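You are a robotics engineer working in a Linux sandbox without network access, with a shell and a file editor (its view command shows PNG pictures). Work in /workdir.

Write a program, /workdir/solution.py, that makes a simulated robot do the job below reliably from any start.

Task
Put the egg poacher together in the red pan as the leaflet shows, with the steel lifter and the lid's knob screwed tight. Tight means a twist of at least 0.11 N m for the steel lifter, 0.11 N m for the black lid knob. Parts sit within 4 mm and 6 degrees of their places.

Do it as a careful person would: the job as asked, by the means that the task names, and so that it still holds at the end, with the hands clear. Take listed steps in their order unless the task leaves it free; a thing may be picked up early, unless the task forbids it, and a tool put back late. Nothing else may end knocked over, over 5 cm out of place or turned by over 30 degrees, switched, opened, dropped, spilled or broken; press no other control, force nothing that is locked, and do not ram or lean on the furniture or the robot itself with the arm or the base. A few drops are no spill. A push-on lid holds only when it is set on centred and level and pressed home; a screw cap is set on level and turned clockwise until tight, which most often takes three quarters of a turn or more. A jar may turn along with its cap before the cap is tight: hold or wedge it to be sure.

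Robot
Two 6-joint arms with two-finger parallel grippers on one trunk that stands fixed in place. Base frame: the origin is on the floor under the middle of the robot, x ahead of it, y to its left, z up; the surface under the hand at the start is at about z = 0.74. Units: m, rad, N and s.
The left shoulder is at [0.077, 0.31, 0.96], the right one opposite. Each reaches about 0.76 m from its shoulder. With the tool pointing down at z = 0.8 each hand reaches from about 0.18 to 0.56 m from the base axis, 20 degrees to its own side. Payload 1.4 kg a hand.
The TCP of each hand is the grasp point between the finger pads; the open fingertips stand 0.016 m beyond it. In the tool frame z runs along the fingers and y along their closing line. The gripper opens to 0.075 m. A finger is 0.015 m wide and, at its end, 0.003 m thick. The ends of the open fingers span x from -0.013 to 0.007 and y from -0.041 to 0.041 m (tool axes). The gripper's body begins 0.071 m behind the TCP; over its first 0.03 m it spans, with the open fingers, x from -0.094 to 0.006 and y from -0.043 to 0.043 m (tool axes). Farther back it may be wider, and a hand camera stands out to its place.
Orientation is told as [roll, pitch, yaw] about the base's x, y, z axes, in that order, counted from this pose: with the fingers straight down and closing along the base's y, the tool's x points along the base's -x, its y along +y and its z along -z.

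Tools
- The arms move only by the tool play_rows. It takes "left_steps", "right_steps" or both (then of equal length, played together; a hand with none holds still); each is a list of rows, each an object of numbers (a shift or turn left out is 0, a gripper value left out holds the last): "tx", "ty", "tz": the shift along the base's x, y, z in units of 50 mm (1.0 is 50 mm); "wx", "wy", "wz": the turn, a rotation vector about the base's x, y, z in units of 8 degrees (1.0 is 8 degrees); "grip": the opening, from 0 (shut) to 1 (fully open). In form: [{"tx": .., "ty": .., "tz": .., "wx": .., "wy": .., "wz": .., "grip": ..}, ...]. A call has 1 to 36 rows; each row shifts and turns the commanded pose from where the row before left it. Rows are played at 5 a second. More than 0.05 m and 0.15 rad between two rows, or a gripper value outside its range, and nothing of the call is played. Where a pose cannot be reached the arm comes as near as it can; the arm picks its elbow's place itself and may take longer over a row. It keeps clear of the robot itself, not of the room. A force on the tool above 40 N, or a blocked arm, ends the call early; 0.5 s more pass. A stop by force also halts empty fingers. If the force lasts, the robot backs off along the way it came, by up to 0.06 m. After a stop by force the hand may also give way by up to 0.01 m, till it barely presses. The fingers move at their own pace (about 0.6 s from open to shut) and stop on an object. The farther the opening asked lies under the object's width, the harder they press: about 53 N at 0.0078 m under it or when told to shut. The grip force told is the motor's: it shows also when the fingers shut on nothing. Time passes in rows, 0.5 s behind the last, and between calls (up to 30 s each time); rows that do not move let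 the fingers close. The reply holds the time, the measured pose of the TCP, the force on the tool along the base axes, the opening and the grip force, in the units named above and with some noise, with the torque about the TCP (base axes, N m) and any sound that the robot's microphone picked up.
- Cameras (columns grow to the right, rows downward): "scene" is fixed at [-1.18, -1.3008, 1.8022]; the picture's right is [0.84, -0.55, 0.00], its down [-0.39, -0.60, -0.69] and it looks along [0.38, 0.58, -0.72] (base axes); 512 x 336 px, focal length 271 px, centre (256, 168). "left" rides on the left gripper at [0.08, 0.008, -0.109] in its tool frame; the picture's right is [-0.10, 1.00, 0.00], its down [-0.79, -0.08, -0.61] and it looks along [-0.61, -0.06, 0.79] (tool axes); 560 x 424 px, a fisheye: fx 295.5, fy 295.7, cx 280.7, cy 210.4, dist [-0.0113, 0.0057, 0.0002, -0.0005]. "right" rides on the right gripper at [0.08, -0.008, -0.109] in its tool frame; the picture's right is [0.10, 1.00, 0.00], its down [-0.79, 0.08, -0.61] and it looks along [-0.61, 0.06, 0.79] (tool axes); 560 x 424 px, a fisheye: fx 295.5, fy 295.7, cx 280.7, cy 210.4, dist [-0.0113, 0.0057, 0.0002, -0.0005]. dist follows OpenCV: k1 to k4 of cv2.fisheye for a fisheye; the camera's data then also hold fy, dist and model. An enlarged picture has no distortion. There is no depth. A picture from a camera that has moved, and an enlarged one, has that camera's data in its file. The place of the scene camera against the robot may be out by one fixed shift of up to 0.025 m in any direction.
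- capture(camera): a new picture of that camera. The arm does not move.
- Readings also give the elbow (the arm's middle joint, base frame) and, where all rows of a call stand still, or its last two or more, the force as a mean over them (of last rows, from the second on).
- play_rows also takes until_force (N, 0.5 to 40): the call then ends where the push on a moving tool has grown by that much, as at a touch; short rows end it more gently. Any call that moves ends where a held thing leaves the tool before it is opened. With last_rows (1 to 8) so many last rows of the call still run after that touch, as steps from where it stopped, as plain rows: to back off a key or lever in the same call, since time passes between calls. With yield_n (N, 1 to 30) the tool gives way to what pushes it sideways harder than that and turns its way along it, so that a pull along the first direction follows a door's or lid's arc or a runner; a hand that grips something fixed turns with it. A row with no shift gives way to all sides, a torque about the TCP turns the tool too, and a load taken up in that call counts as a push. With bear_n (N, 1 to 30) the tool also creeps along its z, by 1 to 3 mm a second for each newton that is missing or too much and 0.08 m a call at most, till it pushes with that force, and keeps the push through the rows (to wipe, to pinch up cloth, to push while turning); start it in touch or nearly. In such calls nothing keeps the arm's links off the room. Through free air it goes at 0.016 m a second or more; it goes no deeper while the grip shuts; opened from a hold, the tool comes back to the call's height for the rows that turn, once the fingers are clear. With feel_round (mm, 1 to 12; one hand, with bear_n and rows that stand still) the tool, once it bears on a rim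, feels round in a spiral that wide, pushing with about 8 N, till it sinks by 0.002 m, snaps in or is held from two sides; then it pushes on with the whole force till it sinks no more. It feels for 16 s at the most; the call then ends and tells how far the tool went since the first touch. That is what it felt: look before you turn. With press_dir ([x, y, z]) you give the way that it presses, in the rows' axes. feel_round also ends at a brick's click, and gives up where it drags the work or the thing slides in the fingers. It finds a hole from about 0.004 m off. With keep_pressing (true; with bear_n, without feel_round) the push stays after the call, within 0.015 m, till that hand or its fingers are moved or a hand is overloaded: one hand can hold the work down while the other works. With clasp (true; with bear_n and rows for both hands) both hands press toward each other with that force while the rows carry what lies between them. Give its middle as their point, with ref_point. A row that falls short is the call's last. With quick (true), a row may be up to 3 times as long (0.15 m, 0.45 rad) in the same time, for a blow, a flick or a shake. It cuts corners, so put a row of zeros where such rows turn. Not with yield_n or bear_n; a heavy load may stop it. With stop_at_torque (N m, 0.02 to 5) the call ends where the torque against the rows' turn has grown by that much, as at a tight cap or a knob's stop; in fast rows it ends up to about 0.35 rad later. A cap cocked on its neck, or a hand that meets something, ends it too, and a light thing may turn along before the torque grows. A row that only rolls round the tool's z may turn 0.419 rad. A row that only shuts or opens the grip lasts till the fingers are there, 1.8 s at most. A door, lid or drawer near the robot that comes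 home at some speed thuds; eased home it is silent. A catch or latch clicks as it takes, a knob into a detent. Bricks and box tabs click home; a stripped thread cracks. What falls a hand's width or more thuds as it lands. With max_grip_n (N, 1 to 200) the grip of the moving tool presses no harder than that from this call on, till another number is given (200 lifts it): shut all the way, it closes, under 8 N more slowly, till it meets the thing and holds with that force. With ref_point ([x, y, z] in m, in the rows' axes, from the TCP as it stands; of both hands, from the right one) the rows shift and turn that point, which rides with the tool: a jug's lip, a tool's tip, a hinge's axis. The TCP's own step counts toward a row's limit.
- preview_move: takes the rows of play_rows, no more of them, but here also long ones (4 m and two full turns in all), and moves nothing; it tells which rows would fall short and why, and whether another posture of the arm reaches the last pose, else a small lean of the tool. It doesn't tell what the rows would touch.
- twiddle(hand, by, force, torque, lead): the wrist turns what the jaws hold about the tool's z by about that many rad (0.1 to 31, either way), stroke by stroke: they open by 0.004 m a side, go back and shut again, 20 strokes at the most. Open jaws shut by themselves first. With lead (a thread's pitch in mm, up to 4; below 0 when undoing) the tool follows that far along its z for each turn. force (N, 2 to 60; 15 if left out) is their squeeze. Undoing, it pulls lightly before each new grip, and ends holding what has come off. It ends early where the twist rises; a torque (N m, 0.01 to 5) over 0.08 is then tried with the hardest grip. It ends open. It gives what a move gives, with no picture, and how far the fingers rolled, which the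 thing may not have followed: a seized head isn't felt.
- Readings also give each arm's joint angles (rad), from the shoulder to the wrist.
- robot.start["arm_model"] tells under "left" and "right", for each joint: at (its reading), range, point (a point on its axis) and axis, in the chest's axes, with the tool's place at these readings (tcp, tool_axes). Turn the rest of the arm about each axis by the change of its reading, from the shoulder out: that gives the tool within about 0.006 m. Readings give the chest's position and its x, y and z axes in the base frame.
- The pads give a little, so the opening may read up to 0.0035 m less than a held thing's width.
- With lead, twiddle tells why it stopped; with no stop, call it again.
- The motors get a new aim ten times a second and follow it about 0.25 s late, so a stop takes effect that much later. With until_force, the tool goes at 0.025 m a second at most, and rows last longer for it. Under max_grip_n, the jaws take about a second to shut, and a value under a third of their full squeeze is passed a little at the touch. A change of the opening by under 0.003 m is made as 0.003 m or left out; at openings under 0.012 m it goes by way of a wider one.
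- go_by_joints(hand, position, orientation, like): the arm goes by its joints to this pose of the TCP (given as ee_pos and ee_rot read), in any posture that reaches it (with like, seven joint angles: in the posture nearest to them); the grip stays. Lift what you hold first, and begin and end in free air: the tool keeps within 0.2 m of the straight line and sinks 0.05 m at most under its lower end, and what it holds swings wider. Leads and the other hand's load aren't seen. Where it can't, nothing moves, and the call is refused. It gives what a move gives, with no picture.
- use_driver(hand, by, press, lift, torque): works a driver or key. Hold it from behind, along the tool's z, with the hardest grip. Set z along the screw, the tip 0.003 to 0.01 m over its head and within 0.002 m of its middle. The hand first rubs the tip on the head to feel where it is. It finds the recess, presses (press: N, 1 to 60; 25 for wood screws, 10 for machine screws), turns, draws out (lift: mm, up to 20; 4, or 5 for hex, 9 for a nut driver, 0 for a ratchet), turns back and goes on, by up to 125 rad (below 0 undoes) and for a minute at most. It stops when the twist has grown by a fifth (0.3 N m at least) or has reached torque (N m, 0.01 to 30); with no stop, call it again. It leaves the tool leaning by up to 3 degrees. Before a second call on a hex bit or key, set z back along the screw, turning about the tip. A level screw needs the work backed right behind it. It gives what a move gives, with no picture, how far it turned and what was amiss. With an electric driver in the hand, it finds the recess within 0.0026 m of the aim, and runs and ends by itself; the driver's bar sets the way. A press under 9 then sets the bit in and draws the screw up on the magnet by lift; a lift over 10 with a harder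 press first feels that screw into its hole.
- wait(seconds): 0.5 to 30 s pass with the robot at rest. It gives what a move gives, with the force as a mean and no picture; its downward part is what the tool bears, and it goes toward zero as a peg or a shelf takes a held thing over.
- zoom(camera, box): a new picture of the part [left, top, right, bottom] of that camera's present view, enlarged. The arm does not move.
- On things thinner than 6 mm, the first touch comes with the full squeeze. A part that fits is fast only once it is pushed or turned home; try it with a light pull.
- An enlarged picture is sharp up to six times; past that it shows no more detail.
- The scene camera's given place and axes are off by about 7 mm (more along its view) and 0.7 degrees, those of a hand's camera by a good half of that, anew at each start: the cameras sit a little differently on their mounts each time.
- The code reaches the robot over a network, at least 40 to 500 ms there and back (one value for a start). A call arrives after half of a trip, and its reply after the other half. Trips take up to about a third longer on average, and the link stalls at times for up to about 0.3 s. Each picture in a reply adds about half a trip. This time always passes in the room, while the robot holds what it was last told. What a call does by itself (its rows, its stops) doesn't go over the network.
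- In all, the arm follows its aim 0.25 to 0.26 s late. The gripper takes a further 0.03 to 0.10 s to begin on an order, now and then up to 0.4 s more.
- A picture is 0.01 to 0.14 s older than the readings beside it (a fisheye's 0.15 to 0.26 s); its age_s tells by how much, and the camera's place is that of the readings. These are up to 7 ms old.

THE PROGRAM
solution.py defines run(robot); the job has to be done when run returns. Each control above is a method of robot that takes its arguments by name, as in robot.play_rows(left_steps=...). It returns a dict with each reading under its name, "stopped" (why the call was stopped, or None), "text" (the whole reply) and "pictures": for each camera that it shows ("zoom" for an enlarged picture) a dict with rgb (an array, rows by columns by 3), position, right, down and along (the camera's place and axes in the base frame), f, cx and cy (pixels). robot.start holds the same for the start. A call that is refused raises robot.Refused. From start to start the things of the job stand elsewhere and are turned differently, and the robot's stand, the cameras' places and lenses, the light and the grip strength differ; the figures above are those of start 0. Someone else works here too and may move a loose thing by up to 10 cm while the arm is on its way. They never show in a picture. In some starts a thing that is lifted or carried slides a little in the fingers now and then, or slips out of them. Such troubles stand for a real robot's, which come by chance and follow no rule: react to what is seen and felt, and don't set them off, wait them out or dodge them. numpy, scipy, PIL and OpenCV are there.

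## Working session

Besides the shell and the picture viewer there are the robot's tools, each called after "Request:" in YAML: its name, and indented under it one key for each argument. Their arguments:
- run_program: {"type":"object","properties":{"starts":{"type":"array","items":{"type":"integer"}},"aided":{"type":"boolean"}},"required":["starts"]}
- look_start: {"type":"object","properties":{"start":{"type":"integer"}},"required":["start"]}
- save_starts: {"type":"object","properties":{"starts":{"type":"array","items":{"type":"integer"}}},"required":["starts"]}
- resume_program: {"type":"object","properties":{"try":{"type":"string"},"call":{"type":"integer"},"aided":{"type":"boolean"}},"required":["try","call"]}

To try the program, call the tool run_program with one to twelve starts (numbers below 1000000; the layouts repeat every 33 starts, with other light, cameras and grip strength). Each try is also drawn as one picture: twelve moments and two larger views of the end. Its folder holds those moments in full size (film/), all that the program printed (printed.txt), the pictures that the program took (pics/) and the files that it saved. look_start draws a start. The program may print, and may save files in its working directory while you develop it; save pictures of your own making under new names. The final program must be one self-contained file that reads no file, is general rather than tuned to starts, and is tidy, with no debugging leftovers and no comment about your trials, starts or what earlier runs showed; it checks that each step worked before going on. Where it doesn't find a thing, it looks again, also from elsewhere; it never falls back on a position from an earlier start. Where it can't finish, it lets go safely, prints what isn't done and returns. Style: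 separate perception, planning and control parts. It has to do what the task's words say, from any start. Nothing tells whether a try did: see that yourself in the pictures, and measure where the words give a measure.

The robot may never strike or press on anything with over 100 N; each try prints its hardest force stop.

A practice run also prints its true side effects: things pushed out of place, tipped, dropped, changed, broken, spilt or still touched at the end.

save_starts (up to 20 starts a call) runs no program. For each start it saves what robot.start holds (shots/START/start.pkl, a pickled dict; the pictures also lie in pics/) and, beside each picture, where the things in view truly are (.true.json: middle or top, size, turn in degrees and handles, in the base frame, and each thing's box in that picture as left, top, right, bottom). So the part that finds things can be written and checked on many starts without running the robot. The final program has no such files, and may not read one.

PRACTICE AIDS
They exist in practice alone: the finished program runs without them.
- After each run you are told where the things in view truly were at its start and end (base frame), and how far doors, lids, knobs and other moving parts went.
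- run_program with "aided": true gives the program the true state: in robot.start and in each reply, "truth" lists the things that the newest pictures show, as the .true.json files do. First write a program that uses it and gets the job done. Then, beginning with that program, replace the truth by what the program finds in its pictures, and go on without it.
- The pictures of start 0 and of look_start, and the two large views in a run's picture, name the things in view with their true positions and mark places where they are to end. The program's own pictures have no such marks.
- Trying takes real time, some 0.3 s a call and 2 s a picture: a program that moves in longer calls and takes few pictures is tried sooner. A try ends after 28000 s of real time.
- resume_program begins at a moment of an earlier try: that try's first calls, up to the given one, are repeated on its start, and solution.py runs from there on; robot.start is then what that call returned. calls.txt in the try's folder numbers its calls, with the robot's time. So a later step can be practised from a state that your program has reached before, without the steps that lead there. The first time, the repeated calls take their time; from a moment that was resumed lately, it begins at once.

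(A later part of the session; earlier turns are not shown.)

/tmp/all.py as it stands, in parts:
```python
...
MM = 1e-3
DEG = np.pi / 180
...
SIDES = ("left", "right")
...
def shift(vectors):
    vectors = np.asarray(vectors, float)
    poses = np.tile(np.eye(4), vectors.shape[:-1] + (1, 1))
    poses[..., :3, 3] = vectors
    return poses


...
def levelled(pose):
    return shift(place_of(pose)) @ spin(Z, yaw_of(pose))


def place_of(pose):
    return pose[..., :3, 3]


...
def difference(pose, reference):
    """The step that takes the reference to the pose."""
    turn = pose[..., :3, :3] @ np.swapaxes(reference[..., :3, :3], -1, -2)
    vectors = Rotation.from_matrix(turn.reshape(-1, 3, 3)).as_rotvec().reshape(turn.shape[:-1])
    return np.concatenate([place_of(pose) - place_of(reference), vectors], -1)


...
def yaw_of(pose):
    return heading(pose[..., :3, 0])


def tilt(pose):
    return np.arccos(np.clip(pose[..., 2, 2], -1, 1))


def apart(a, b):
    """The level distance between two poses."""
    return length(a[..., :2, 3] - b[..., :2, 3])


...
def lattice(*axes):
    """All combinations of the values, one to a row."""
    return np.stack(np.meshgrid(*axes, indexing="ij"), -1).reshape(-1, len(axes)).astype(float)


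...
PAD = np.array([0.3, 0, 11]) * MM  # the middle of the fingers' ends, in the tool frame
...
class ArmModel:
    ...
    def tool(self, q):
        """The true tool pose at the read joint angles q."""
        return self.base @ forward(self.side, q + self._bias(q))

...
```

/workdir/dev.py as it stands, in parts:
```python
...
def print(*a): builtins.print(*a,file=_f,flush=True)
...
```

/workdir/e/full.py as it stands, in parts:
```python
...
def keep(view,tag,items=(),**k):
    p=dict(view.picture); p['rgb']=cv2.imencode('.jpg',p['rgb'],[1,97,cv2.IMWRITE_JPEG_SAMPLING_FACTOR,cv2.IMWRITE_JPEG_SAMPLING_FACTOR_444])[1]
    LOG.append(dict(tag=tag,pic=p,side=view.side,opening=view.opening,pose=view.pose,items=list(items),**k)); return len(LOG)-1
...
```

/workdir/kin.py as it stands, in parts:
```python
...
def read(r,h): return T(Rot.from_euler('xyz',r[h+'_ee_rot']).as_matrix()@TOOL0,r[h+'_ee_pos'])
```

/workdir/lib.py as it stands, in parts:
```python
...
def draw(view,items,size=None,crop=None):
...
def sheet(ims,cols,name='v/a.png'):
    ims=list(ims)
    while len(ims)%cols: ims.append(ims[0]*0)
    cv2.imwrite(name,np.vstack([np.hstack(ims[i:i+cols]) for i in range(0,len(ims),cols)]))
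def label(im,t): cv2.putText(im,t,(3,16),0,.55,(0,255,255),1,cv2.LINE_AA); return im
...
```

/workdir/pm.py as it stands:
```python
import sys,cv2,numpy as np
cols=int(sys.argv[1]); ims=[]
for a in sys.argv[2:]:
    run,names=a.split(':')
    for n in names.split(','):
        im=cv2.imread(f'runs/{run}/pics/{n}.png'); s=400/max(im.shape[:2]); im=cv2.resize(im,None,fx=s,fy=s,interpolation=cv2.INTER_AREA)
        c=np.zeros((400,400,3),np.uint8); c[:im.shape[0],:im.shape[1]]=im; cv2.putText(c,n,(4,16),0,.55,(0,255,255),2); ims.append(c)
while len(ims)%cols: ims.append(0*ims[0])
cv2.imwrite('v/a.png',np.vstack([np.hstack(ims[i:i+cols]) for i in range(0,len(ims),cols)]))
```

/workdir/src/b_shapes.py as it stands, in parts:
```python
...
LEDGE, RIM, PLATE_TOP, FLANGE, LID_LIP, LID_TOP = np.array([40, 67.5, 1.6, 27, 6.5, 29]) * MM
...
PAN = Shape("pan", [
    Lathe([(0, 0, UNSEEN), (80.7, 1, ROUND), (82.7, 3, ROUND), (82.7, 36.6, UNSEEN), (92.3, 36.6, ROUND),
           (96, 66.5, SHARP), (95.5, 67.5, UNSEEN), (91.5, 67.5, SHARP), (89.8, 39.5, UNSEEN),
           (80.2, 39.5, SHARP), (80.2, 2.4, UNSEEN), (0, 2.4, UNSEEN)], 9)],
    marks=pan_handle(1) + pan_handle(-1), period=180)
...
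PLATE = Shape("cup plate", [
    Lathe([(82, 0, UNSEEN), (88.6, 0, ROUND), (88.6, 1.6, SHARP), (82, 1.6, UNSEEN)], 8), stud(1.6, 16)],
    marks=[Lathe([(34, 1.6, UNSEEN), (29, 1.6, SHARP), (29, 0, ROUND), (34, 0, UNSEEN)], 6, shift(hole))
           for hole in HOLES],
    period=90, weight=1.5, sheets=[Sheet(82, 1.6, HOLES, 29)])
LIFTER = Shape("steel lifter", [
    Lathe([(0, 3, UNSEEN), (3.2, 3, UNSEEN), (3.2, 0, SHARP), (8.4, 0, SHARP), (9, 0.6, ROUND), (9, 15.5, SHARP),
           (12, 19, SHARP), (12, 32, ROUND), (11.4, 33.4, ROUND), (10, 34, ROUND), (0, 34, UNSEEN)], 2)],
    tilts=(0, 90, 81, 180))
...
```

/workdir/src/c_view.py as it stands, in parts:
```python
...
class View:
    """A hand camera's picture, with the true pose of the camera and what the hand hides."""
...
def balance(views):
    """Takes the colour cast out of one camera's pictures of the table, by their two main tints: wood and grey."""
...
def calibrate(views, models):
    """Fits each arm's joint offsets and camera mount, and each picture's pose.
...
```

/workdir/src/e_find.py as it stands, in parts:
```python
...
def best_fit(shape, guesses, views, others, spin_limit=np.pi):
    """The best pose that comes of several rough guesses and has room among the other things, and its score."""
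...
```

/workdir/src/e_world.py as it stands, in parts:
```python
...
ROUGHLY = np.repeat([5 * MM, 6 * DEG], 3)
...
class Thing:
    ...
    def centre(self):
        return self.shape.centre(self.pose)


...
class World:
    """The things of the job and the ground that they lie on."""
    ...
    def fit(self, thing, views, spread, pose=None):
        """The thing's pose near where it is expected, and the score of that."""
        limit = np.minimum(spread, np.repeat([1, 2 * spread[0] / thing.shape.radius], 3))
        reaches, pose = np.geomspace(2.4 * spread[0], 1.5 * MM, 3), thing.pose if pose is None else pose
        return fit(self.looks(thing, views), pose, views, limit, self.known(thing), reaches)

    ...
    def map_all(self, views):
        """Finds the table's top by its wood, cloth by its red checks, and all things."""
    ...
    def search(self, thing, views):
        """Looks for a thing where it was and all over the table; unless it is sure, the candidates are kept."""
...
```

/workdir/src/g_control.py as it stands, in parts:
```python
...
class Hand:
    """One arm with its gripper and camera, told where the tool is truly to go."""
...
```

```bash
cd /workdir && cat lib.py | head -30; cat > off.py <<'E'
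from lib import *
import json,glob,os
class R: pass
def load(run,start):
    r=R(); r.start=pickle.load(open(f'shots/{start}/start.pkl','rb')); H={s:Hand(r,s) for s in SIDES}
    names=sorted({os.path.basename(f)[:-5] for f in glob.glob(f'runs/{run}/pics/*.json')},key=lambda n:int(n.split('_')[0]))
    def pic(n):
        p={k:np.array(v) if isinstance(v,list) else v for k,v in json.load(open(f'runs/{run}/pics/{n}.json')).items()}
        p['rgb']=cv2.imread(f'runs/{run}/pics/{n}.png')[...,::-1].copy(); return p
    sv=[n for n in names if not n.startswith('000') and 'zoom' not in n][:20]
    V=[View(pic(n),H[n.split('_')[1]].model,0.075) for n in sv]
    balance(V[:10]); balance(V[10:])
    models,m=calibrate(V,{s:h.model for s,h in H.items()}); print('misfit',m)
    W=World(); W.map_all(V)
    return W,models,(lambda n,side,opening=0.075:View(pic(n),models[side],opening)),names
def brief(t): return 'None' if t.pose is None else '%s y%.1f t%.0f'%(t.centre.round(4).tolist(),yaw_of(t.pose)/DEG,tilt(t.pose)/DEG)
E
cat > t83.py <<'E'
from off import *
W,models,view,names=load('045_start163',163)
for t in W.things: print(t.shape.name,brief(t))
def survey(lo,hi):
    V=[view(n,n.split('_')[1]) for n in names if lo<=int(n.split('_')[0])<=hi and 'zoom' not in n]
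    balance(V[:10]); balance(V[10:]); return V
for lo,hi in((658,698),(979,1019)):
    V=survey(lo,hi); W2=World(); W2.map_all(V); print(lo)
    for t in W2.things[:1]+W2.things[4:]: print('  ',t.shape.name,brief(t))
    if lo==658: keep=W2
pickle.dump([t.pose for t in keep.things],open('/tmp/k163.pkl','wb'))
for n,o in(('927_right',.075),('928_zoom',.075),('930_zoom',.027),('949_zoom',.015),('951_right',.015)):
    v=view(n,'right',o); print(n,'tool',place_of(v.tool).round(3))
    p,s=fit(PAN,keep.pan.pose,[v],ROUGHLY); print('   pan',place_of(p).round(4),yaw_of(p)/DEG,s)
E
export OMP_NUM_THREADS=1 OPENBLAS_NUM_THREADS=1; time python3 t83.py
```

```text
import glob,pickle,time,sys
exec(compile(''.join(open(f).read() for f in sorted(glob.glob('/workdir/src/*.py'))),'src','exec'))
np.set_printoptions(precision=2,suppress=True,linewidth=170)
_R=np.eye(4);_R[:3,:3]=Rotation.from_matrix(np.array([[0,1,0],[-0.7907,0,-0.6122],[-0.6122,0,0.7907]]).T).as_matrix()
MOUNT={h:shift((0.0801,s*0.0078,-0.1093))@spin(Z,s*np.radians(5.6))@_R for h,s in (('left',1),('right',-1))}
U6=np.repeat([MM,DEG],3)
def draw(view,items,size=None,crop=None):
    im=np.uint8(np.clip(255*(view.rgb/255)**0.75,0,255))[...,::-1].copy()
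    k=2 if crop is None else 4
    im=cv2.resize(im,None,fx=k,fy=k,interpolation=cv2.INTER_CUBIC)
    for shape,pose in items:
        p,t=shape.outline(pose,view.eye); ok=view.sees(p)
        for (u,v),o in zip(view.project(p),ok): cv2.circle(im,(int(((u+.5)*k-.5)*8),int(((v+.5)*k-.5)*8)),20,(255,0,255) if o else (255,128,0),-1,cv2.LINE_AA,3)
    if crop is not None:
        u,v=view.project(np.array(crop[0]))*k; r=crop[1]/length(np.array(crop[0])-view.eye)*view.f*k
        im=cv2.warpAffine(im,np.array([[1,0,r-u],[0,1,r-v]]),(int(2*r),int(2*r)))
    im=im[::-1,::-1]
    if size:
        s=size/max(im.shape[:2]); im=cv2.resize(im,None,fx=s,fy=s,interpolation=cv2.INTER_AREA)
        im=cv2.copyMakeBorder(im,0,size-im.shape[0],0,size-im.shape[1],0)
    return np.ascontiguousarray(im)
def sheet(ims,cols,name='v/a.png'):
    ims=list(ims)
    while len(ims)%cols: ims.append(ims[0]*0)
    cv2.imwrite(name,np.vstack([np.hstack(ims[i:i+cols]) for i in range(0,len(ims),cols)]))
def label(im,t): cv2.putText(im,t,(3,16),0,.55,(0,255,255),1,cv2.LINE_AA); return im
SH={s.name:s for s in (PAN,PLATE,LIFTER,CUP,LID,KNOB,BOARD)}
def dec(p): return dict(p,rgb=cv2.imdecode(p['rgb'],1)) if p['rgb'].ndim<3 else p
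def load(d):
    L=pickle.load(open(d+'/log.pkl','rb'))
misfit 0.0006749936656894544
pan [0.5391, 0.0357, 0.7737] y-0.7 t0
leaflet [0.763, 0.0165, 0.8738] y-3.9 t0
board [0.4699, 0.3508, 0.7437] y-4.9 t0
board [0.4917, -0.2579, 0.7439] y-0.5 t0
cup plate [0.5222, 0.3945, 0.766] y-4.9 t0
glass lid [0.5367, -0.3035, 0.7721] y0.0 t0
cup [0.3467, 0.0174, 0.763] y80.2 t1
cup [0.4826, 0.2468, 0.7716] y157.5 t1
cup [0.3433, 0.2818, 0.7713] y47.4 t1
cup [0.3207, -0.2782, 0.767] y-42.0 t18
lid knob [0.375, -0.0835, 0.7567] y-0.0 t1
steel lifter [0.7195, 0.3467, 0.7518] y-84.9 t92
658
   pan [0.5084, 0.0116, 0.7758] y1.8 t0
   cup plate [0.5198, -0.2947, 0.7687] y26.0 t2
   glass lid [0.5377, 0.2704, 0.7672] y-0.0 t1
   cup [0.3429, 0.281, 0.7713] y46.3 t1
   cup [0.321, -0.2788, 0.7675] y-40.4 t17
   cup [0.3834, -0.0063, 0.7641] y145.6 t8
   cup None
   lid knob [0.375, -0.0822, 0.7542] y-0.0 t1
   steel lifter [0.5996, 0.423, 0.7496] y178.6 t87
979
   pan [0.5145, -0.0172, 0.7763] y26.1 t0
   cup plate [0.5244, -0.3037, 0.7609] y39.8 t3
   glass lid [0.3886, 0.1107, 0.7604] y-0.0 t2
   cup [0.4693, -0.1566, 0.7702] y-73.5 t1
   cup None
   cup None
   cup None
   lid knob [0.3743, -0.0838, 0.7576] y-0.3 t8
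   steel lifter [0.4512, 0.4341, 0.7703] y-0.9 t14
927_right tool [0.36 0.01 0.89]
   pan [0.51 0.01 0.74] 1.7799493640790396 0.7048722
928_zoom tool [0.36 0.01 0.89]
   pan [0.51 0.01 0.74] 1.7267395640044965 0.7113267
930_zoom tool [0.36 0.01 0.82]
   pan [0.51 0.01 0.74] 1.5752636443805221 0.6825023
949_zoom tool [0.36 0.01 0.81]
   pan [0.51 0.01 0.74] 1.7487488853596163 0.69529045
951_right tool [ 0.48 -0.18  0.83]
   pan [0.51 0.01 0.74] 3.5563252833802697 0.10756431
real	3m3.582s
user	3m8.018s
sys	0m2.087s
```

```bash
cd /workdir && cat > t84.py <<'E'
from off import *
W,models,view,names=load('045_start158',158)
print(brief(W.pan))
pan=W.pan.pose
def both(V,pan,tag):
    p,s=best_fit(PAN,list(shift(lattice((0,10,-10),(0,10,-10),[0])*MM)@pan),V,[],10*DEG)
    pl,s2=fit(PLATE,levelled(p)@shift(LEDGE*Z),V,ROUGHLY)
    print(tag,'pan',place_of(p).round(4).tolist(),round(yaw_of(p)/DEG,1),round(s,2),'plate',(difference(pl,levelled(p)@shift(LEDGE*Z))/U6).round(1),round(s2,2)); return p
def survey(lo,hi):
    V=[view(n,n.split('_')[1]) for n in names if lo<=int(n.split('_')[0])<=hi and 'zoom' not in n]
    balance(V[:10]); balance(V[10:]); return V
pan=shift((0.01,-0.01,0))@pan
for lo,hi in((580,625),(665,705)): pan=both(survey(lo,hi),pan,lo)
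pan=both([view('907_zoom','left')],pan,907)
for lo,hi in((936,976),(1002,1041)): pan=both(survey(lo,hi),pan,lo)
E
export OMP_NUM_THREADS=1 OPENBLAS_NUM_THREADS=1; time python3 t84.py; python3 pm.py 4 045_start158:907_zoom,917_zoom,994_zoom,1048_zoom,1080_zoom,1097_zoom,1161_zoom,1164_zoom,1258_zoom,1068_left,1099_left,1125_left
```

```text
misfit 0.0006629036542676372
[0.4868, 0.1862, 0.7747] y-0.3 t0
580 pan [0.4846, 0.1865, 0.7401] -0.8 0.73 plate [-0.2  0.6 -0.2  0.3  1.8  2.2] 0.6
665 pan [0.4992, 0.1712, 0.7414] -3.0 0.69 plate [ 0.3 -2.5 -2.1  1.5 -1.   2.8] 0.59
907 pan [0.4984, 0.1709, 0.7407] -3.1 0.71 plate [-0.6 -0.5  4.9 -0.1  0.3 -1.8] 0.56
936 pan [0.5012, 0.1704, 0.7395] -2.9 0.7 plate [ 1.4 -3.7  4.   0.3  0.5  2.3] 0.51
1002 pan [0.501, 0.17, 0.74] -2.9 0.69 plate [ 0.  -3.8  3.7  0.8 -0.5  2.7] 0.51
real	1m12.055s
user	1m14.363s
sys	0m1.410s
```

View /workdir/v/a.png

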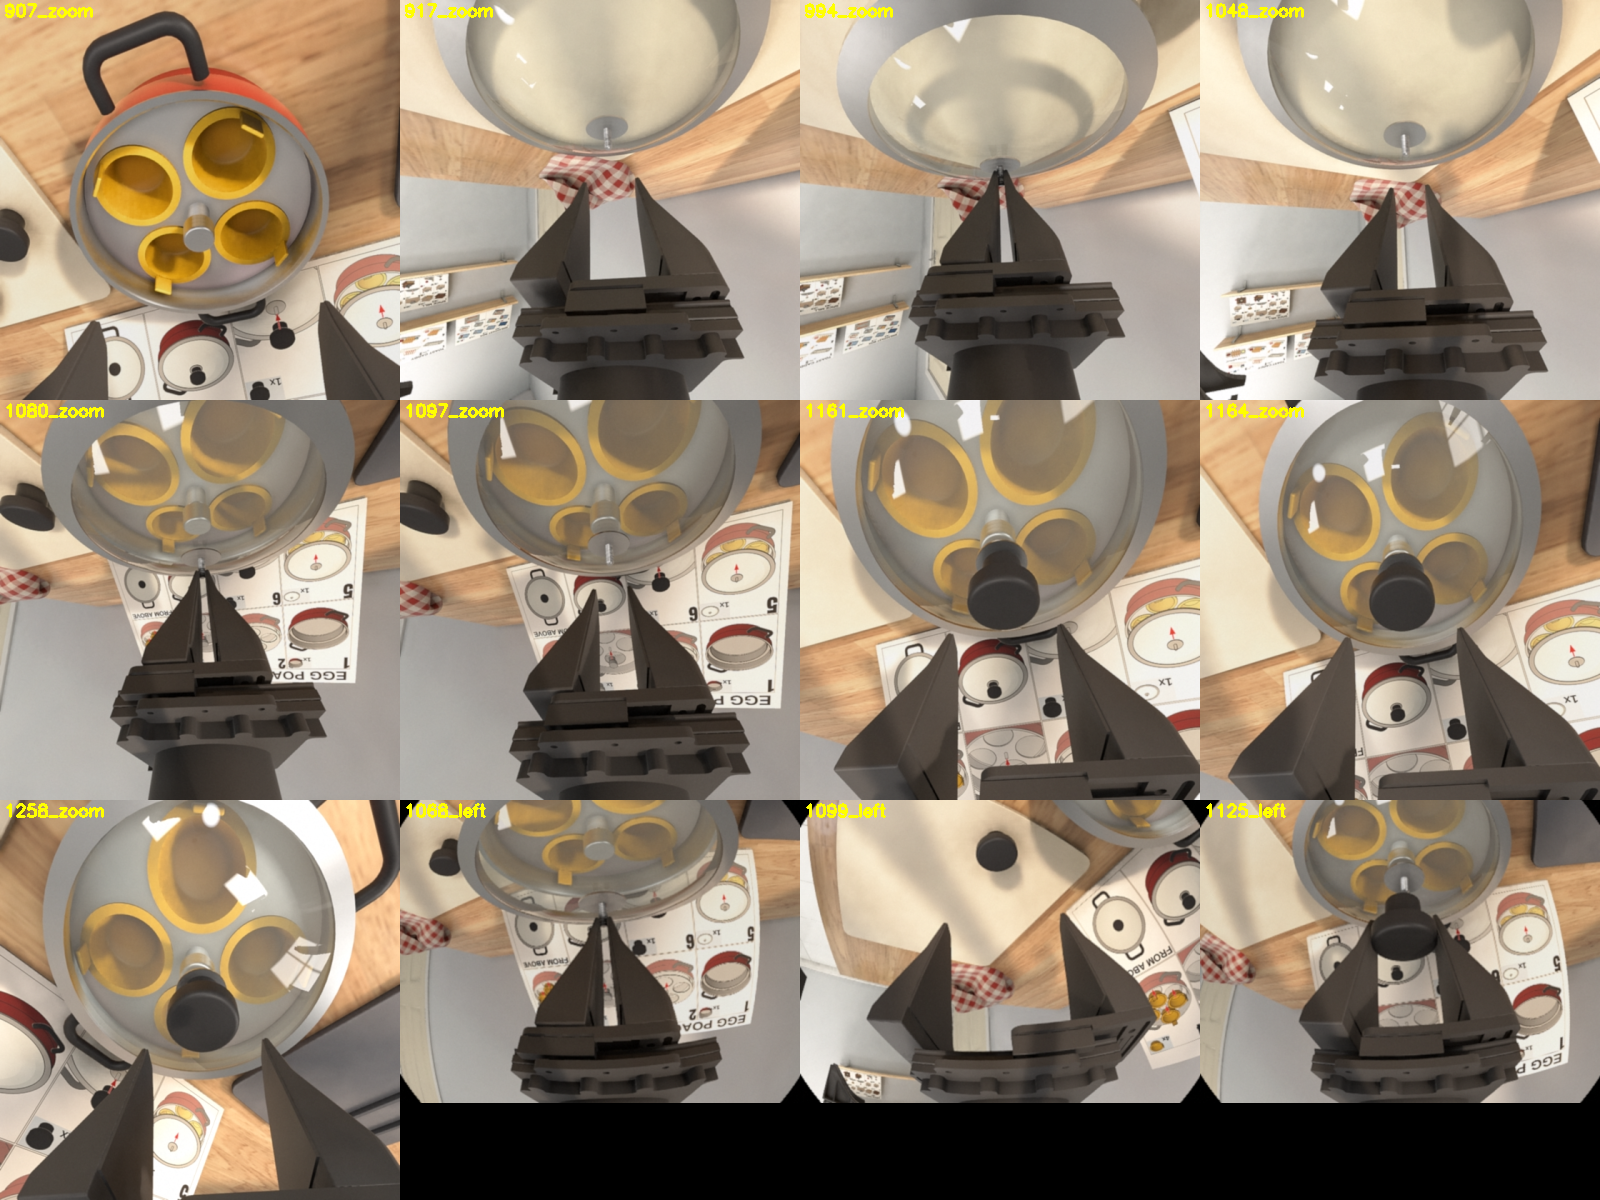

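```bash
cd /workdir && cat > t85.py <<'E'
from lib import *
import os
for d in sorted(glob.glob('runs/0[34]*')):
    if not os.path.exists(d+'/log.pkl') or d<'runs/034': continue
    txt=open(d+'/log.txt').read()
    steps=[l.split('STEP')[1].split(' m')[0].strip() for l in txt.split('\n') if 'STEP' in l]
    L=pickle.load(open(d+'/log.pkl','rb')); S=[e['state'] for e in L if e['tag']=='state']
    if not S: continue
    name={int(s.split()[0]):s.split(' ',1)[1] for s in steps}
    out=[]
    for a,b in zip(S,S[1:]):
        if a['poses'][0] is None or b['poses'][0] is None: continue
        m=apart(a['poses'][0],b['poses'][0])/MM
        if m>8: out.append('%s %.0f'%(name.get(a['step'],'?')[:22],m))
    blocks=txt.split('STEP')
    sq=[('check' if 'check the cups' in b[:40] else 'sq')+str(b.count('look_at pan')) for b in blocks if 'check the cups' in b[:40] or 'square the' in b[:40]]
    strokes=[b.count('stroke') for b in blocks if 'screw the' in b[:40]]
    print(d[5:],sq,strokes,out)
E
python3 t85.py
```

```text
034_start27 ['sq2', 'check1'] [17, 10] ['set the steel lifter o 26']
035_start23 ['sq1'] [17] []
035_start24 ['sq1', 'check1'] [21, 12] []
035_start29 [] [] []
035_start31 ['sq2', 'check1'] [21, 12] ['set the knob on its st 25']
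035_start32 ['sq2', 'check1'] [18, 10] []
035_start40 ['sq2', 'check1'] [18, 10] []
035_start42 ['sq1', 'check1'] [17, 9] []
035_start43 ['sq2', 'check1'] [18, 10] []
035_start44 ['sq1', 'check1'] [18, 10] []
035_start45 ['sq2', 'check1'] [19, 11] []
036_start22 ['sq2', 'check1'] [17, 9] []
036_start26 ['sq2', 'check1'] [17, 9] []
036_start27 ['sq2', 'check1'] [18, 10] []
036_start29 ['sq2', 'check1'] [19, 10] []
036_start46 ['sq2', 'check1'] [23, 13] []
036_start47 ['sq2', 'check1'] [17, 9] []
036_start48 ['sq1', 'check1'] [21, 11] []
036_start49 ['sq2', 'check1'] [17, 9] []
038_start50 ['sq1'] [21] ['put a cup in 31']
038_start51 ['sq1'] [17] []
038_start52 ['sq2'] [17] []
038_start53 ['sq2'] [19] ['put a cup in 28']
038_start54 ['sq2'] [25] []
038_start55 ['sq2', 'check1'] [17, 10] ['set the knob on its st 38']
039_start50 ['sq1', 'check2'] [21, 11] ['put a cup in 26']
039_start51 ['sq1', 'check1'] [17, 9] []
039_start52 ['sq2', 'check1'] [17, 9] []
039_start53 ['sq1', 'check1'] [19, 11] []
039_start54 ['sq2', 'check1'] [25, 15] []
039_start56 ['sq2', 'check1'] [17, 10] []
039_start57 ['sq2', 'check1'] [21, 12] ['screw the steel lifter 10']
040_start66 ['sq1', 'check1'] [17, 9] ['put a cup in 26']
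040_start67 ['sq1', 'check1'] [18, 10] []
040_start68 ['sq2', 'check1'] [21, 11] ['screw the steel lifter 14', 'put a cup in 29']
040_start69 ['sq2', 'check1'] [21, 13] ['screw the steel lifter 9']
040_start70 ['sq2'] [17] []
040_start71 ['sq1', 'check1'] [18, 11] []
040_start72 ['sq2', 'check1'] [17, 9] ['set the knob on its st 23']
040_start74 ['sq2', 'check1'] [17, 9] []
041_start106 [] [] []
041_start108 [] [] []
041_start109 [] [] []
041_start110 ['sq2'] [18] []
041_start111 ['sq1'] [19] ['set the steel lifter o 29']
041_start112 ['sq1'] [23] []
041_start113 ['sq2'] [17] []
041_start114 [] [] []
042_start139 ['sq1', 'check1'] [18, 10] []
042_start141 ['sq1', 'check1'] [17, 9] []
042_start142 ['sq2', 'check1'] [18, 10] []
042_start143 ['sq2', 'check1'] [18, 10] []
042_start144 ['sq2', 'check1'] [19, 12] ['put a cup in 24', 'put a cup in 21']
042_start145 ['sq2', 'check1'] [23, 13] ['screw the steel lifter 9']
042_start146 ['sq2', 'check1'] [17, 9] []
042_start147 [] [] []
043_start147 ['sq2'] [21] []
044_start148 ['sq1', 'check1'] [17, 10] []
044_start149 [] [] []
044_start150 ['sq2', 'check1'] [17, 9] []
044_start151 ['sq1', 'check1'] [17, 9] []
044_start152 ['sq1', 'check1'] [19, 11] []
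044_start153 ['sq2', 'check1'] [25, 15] []
044_start154 ['sq2', 'check1'] [17, 9] []
044_start155 ['sq2', 'check1'] [17, 10] []
```

```bash
cd /workdir && cat > t86.py <<'E'
from off import *
W,models,view,names=load('045_start163',163)
pose=levelled(W.pan.pose)@shift((LEDGE+PLATE_TOP+7*MM)*Z); ims=[]
for n in (307,310,359,387,407,434,460,490,517,524):
    if f'{n}_zoom' not in names: continue
    p=json.load(open(f'runs/045_start163/pics/{n}_zoom.json'))
    v=view(f'{n}_zoom','left',0.038)
    pose,s=best_fit(LIFTER,list(shift(lattice((0,6,-6),(0,6,-6),[0])*MM)@pose),[v],[])
    print(n,place_of(pose).round(4).tolist(),round(s,2),'tilt %.1f'%(tilt(pose)/DEG),'tool',place_of(v.tool@shift(PAD)).round(4).tolist(),'yaw %.0f'%(yaw_of(v.tool)/DEG),v.q)
    ims.append(label(draw(v,[(LIFTER,pose)],380),str(n)))
sheet(ims,4)
E
export OMP_NUM_THREADS=1 OPENBLAS_NUM_THREADS=1; time python3 t86.py
```

```text
misfit 0.0006749936656894544
307 [0.5369, 0.037, 0.7881] 0.75 tilt 0.0 tool [0.5347, 0.0379, 0.8377] yaw 149 [-0.49  0.9   1.08  0.74  0.04  0.05]
310 [0.5372, 0.0374, 0.7876] 0.75 tilt 0.1 tool [0.5373, 0.0361, 0.8517] yaw 150 [-0.49  0.67  1.53  0.26  0.04  0.04]
359 [0.5382, 0.0374, 0.7869] 0.78 tilt 0.5 tool [0.5378, 0.0386, 0.8116] yaw 95 [-0.36  0.95  1.13  0.71  0.62  1.02]
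387 [0.5384, 0.0372, 0.786] 0.76 tilt 0.7 tool [0.5393, 0.0375, 0.8107] yaw 95 [-0.36  0.96  1.13  0.71  0.63  1.02]
407 [0.5393, 0.0358, 0.7848] 0.78 tilt 0.6 tool [0.5382, 0.0375, 0.8104] yaw 95 [-0.36  0.96  1.13  0.71  0.63  1.02]
434 [0.5414, 0.0362, 0.7844] 0.79 tilt 0.5 tool [0.5417, 0.0369, 0.8086] yaw 95 [-0.36  0.98  1.09  0.74  0.64  1.03]
460 [0.5404, 0.0365, 0.7832] 0.77 tilt 0.5 tool [0.5396, 0.0364, 0.8078] yaw 95 [-0.36  0.97  1.12  0.7   0.63  1.02]
490 [0.54, 0.0357, 0.7825] 0.76 tilt 0.7 tool [0.5386, 0.037, 0.8042] yaw 95 [-0.36  0.96  1.15  0.68  0.63  1.02]
517 [0.541, 0.0366, 0.7822] 0.79 tilt 1.0 tool [0.5388, 0.0363, 0.8347] yaw -156 [-0.62  0.9   1.14  0.72 -0.57 -0.91]
524 [0.539, 0.0351, 0.7811] 0.77 tilt 0.1 tool [0.5406, 0.0381, 0.8452] yaw 150 [-0.48  0.68  1.55  0.21  0.04  0.05]
real	0m58.975s
user	1m1.311s
sys	0m1.076s
```

View /workdir/v/a.png

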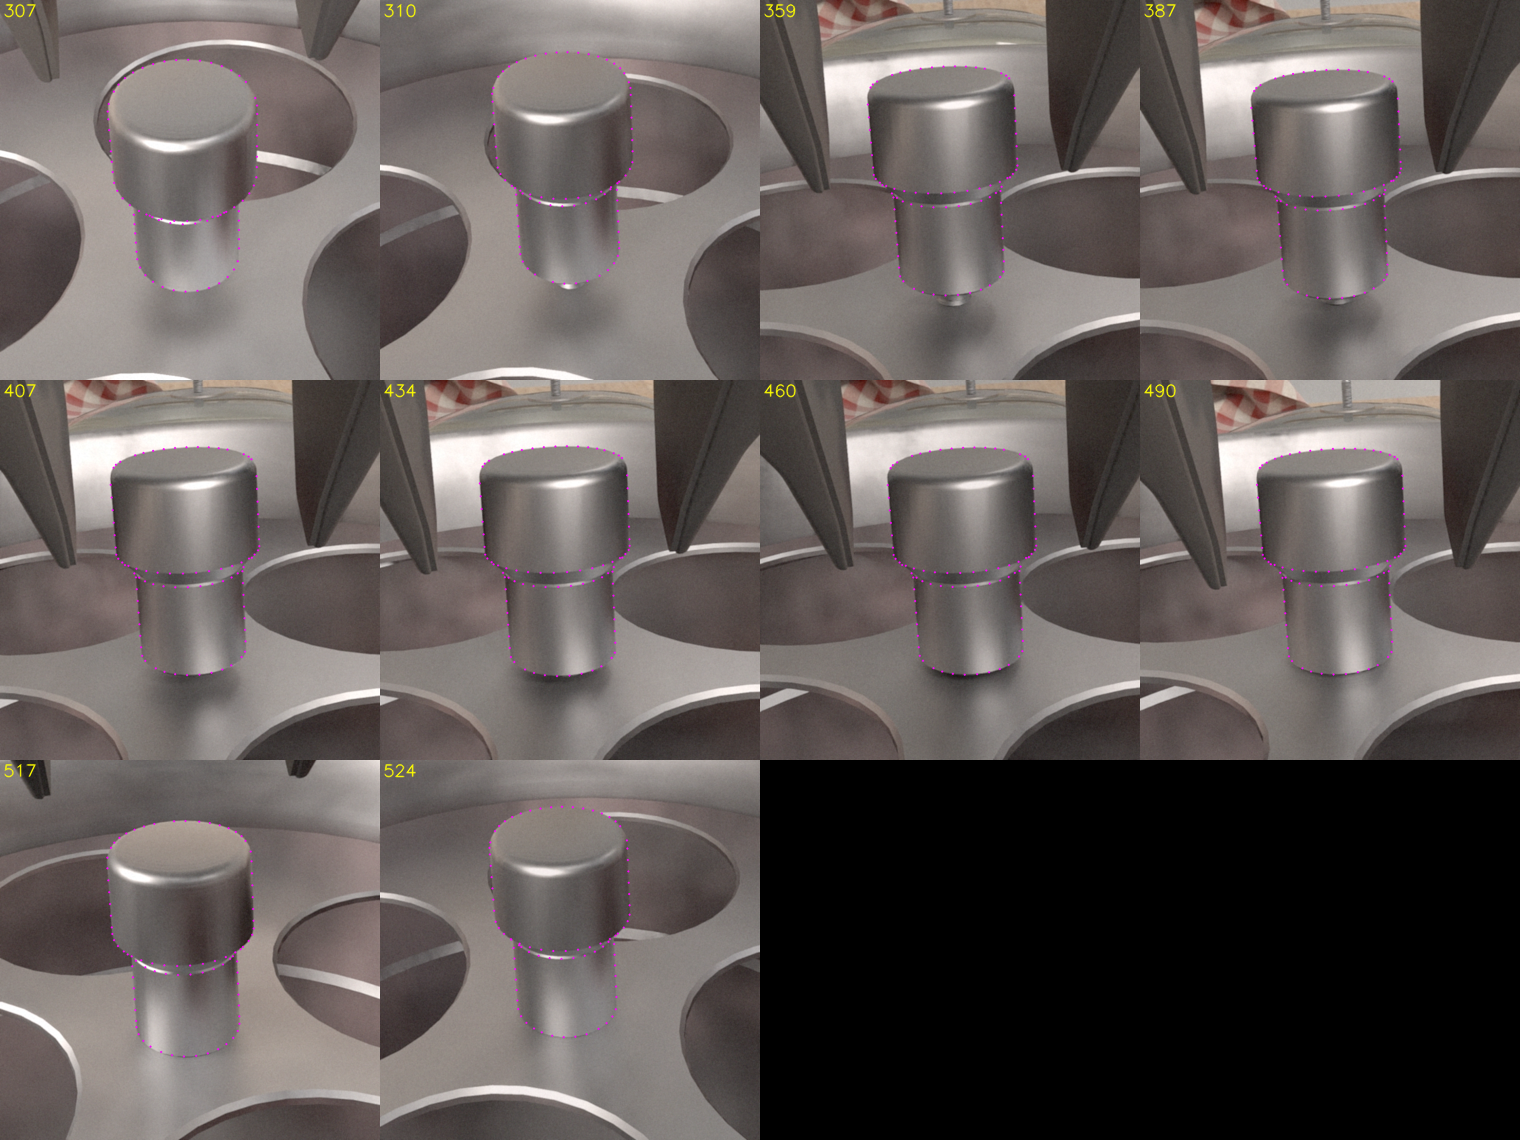

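```bash
cd /workdir && python3 pm.py 4 045_start163:541_zoom,544_right,545_zoom,570_zoom,572_right,584_zoom,620_right,621_zoom,623_right,650_right,651_zoom,664_right; for n in 544 572 620 623 650; do cut -c1-45 runs/045_start163/pics/${n}_right.json; echo; done
```

```text
{"position": [0.2743, -0.024, 0.9439], "right

{"position": [0.4924, -0.0123, 0.8762], "righ

{"position": [0.3092, 0.0783, 0.8599], "right

{"position": [0.3828, -0.0124, 0.8986], "righ

{"position": [0.3523, 0.0303, 1.0038], "right
```

View /workdir/v/a.png

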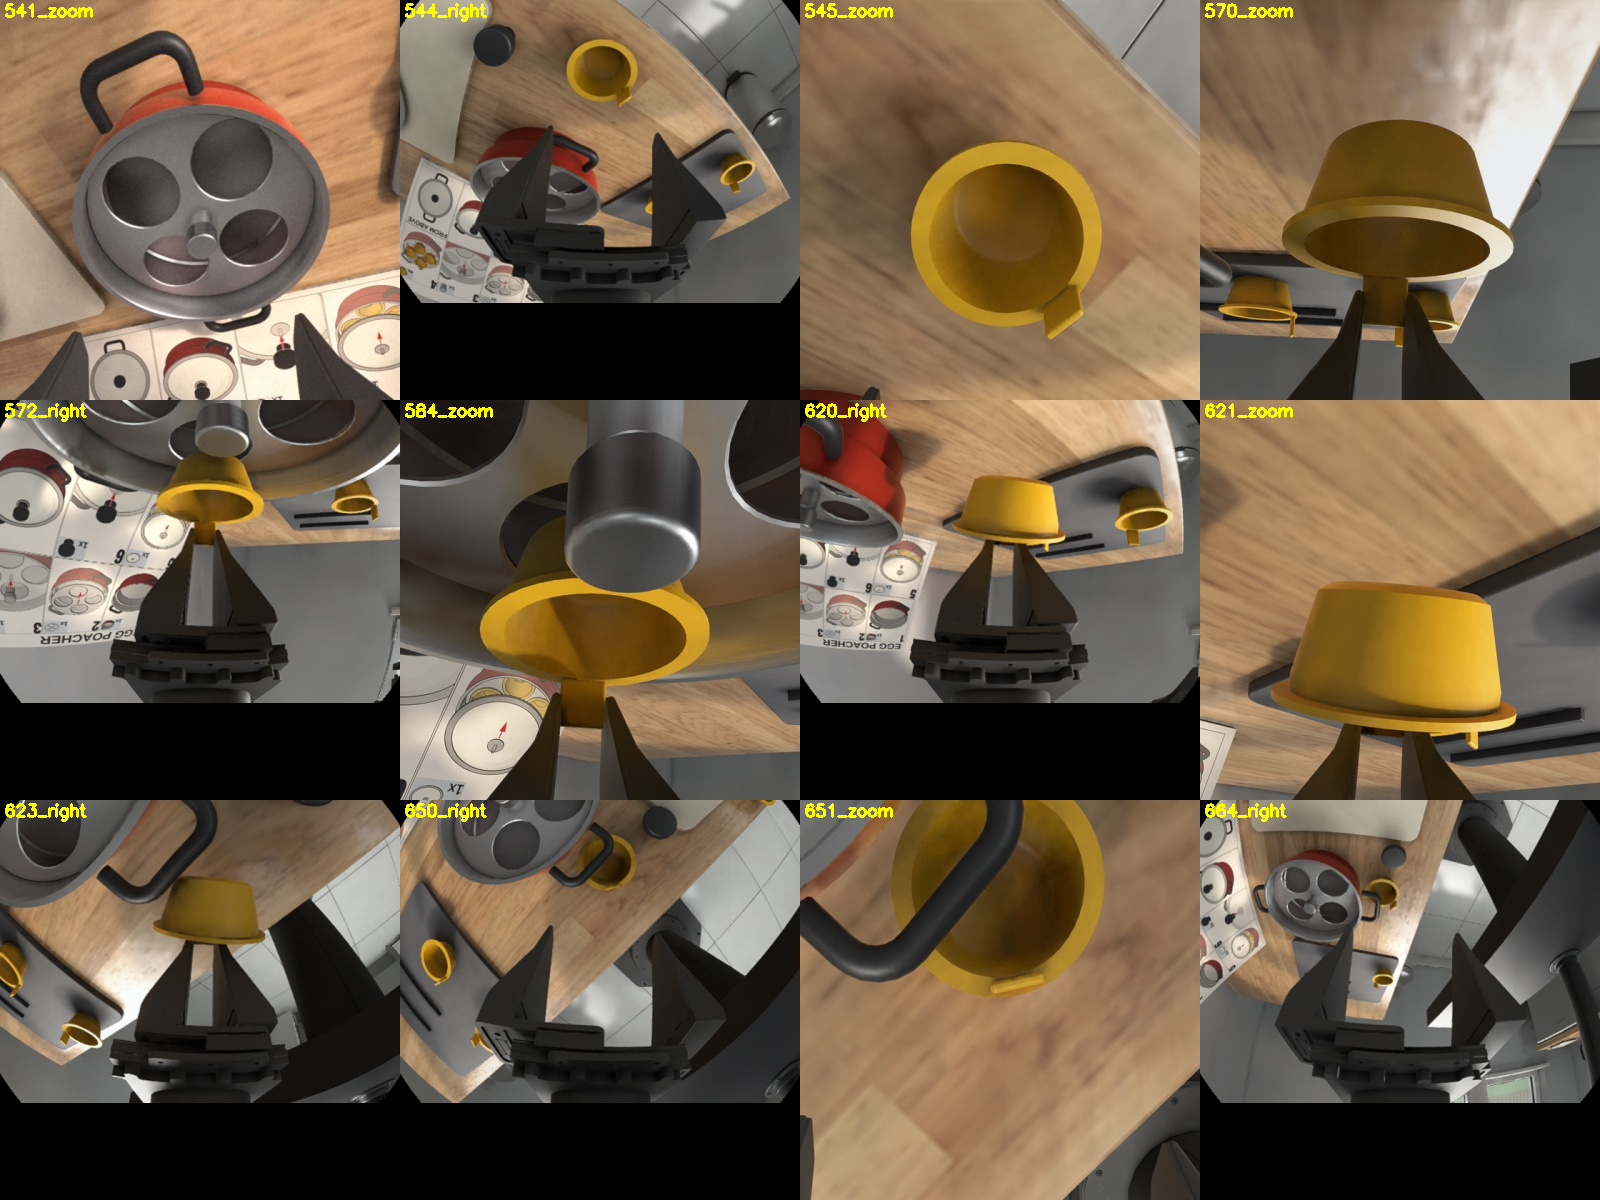

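```bash
cd /workdir && cat > t87.py <<'E'
import glob,re,numpy as np
w=lambda a:(a+45)%90-45
after,chk=[],[]
for d in sorted(glob.glob('runs/0[34]*/log.txt')):
    if d<'runs/035': continue
    seq=[]
    for b in open(d).read().split('STEP'):
        if 'check the cups' in b[:40] or 'square the' in b[:40]:
            s=[]
            for part in b.split('look_at pan')[1:]:
                a=re.search(r'fit pan .*? y(-?[\d.]+) t',part); c=re.search(r'fit cup plate .*? y(-?[\d.]+) t',part)
                if a and c: s.append(round(w(float(c[1])-float(a[1])),1))
            seq.append(s)
    if len(seq)>1 and seq[0] and seq[-1]: after.append(seq[0][-1]); chk.append(seq[-1][0]); print(d[5:-8],seq,end='; ')
after,chk=np.array(after),np.array(chk)
print(); print(np.percentile(abs(after),[50,75,90,100]),np.percentile(abs(chk),[50,75,90,100]),np.percentile(abs(chk-after),[50,75,90,100]))
E
python3 t87.py
```

```text
035_start24 [[0.8], [0.2]]; 035_start31 [[-8.6, -0.2], [-0.4]]; 035_start32 [[2.2, 0.7], [0.9]]; 035_start40 [[2.4, 0.1], [0.7]]; 035_start42 [[-0.6], [-0.3]]; 035_start43 [[4.0, -0.2], [0.0]]; 035_start44 [[-0.8], [-1.1]]; 035_start45 [[-5.8, -0.9], [-0.7]]; 036_start22 [[3.9, -0.3], [-0.8]]; 036_start26 [[4.3, -0.1], [0.2]]; 036_start27 [[-4.8, -0.3], [0.2]]; 036_start29 [[-7.3, -0.3], [-0.2]]; 036_start46 [[-7.0, 0.0], [1.6]]; 036_start47 [[4.7, 0.6], [0.8]]; 036_start48 [[0.3], [-0.3]]; 036_start49 [[-2.5, -0.4], [-1.5]]; 038_start55 [[1.5, 0.2], [0.9]]; 039_start50 [[0.9], [4.9, 0.5]]; 039_start51 [[-0.7], [-1.3]]; 039_start52 [[5.9, 0.5], [0.1]]; 039_start53 [[-1.0], [-0.3]]; 039_start54 [[-8.1, -0.2], [-0.3]]; 039_start56 [[2.3, 0.1], [-0.3]]; 039_start57 [[-5.0, 0.0], [-1.5]]; 040_start66 [[1.1], [2.5]]; 040_start67 [[1.0], [1.0]]; 040_start68 [[-6.5, -0.4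], [-0.4]]; 040_start69 [[-7.4, -0.5], [-0.6]]; 040_start71 [[0.2], [0.0]]; 040_start72 [[5.8, -0.1], [-0.2]]; 040_start74 [[4.7, 0.6], [-0.3]]; 042_start139 [[0.0], [-0.2]]; 042_start141 [[0.7], [1.2]]; 042_start142 [[4.5, -0.2], [1.4]]; 042_start143 [[-2.2, -0.5], [-0.7]]; 042_start144 [[-6.9, -1.1], [-2.2]]; 042_start145 [[-8.4, -0.1], [-0.3]]; 042_start146 [[2.6, -0.1], [-0.1]]; 044_start148 [[1.5], [0.6]]; 044_start150 [[2.7, 0.1], [-1.4]]; 044_start151 [[0.0], [0.2]]; 044_start152 [[1.0], [0.9]]; 044_start153 [[-3.4, -0.8], [-0.5]]; 044_start154 [[3.8, 0.0], [0.0]]; 044_start155 [[3.2, 0.0], [-1.2]]; 
[0.3 0.7 1.  1.5] [0.6 1.1 1.5 4.9] [0.3  0.7  1.46 4.  ]
```

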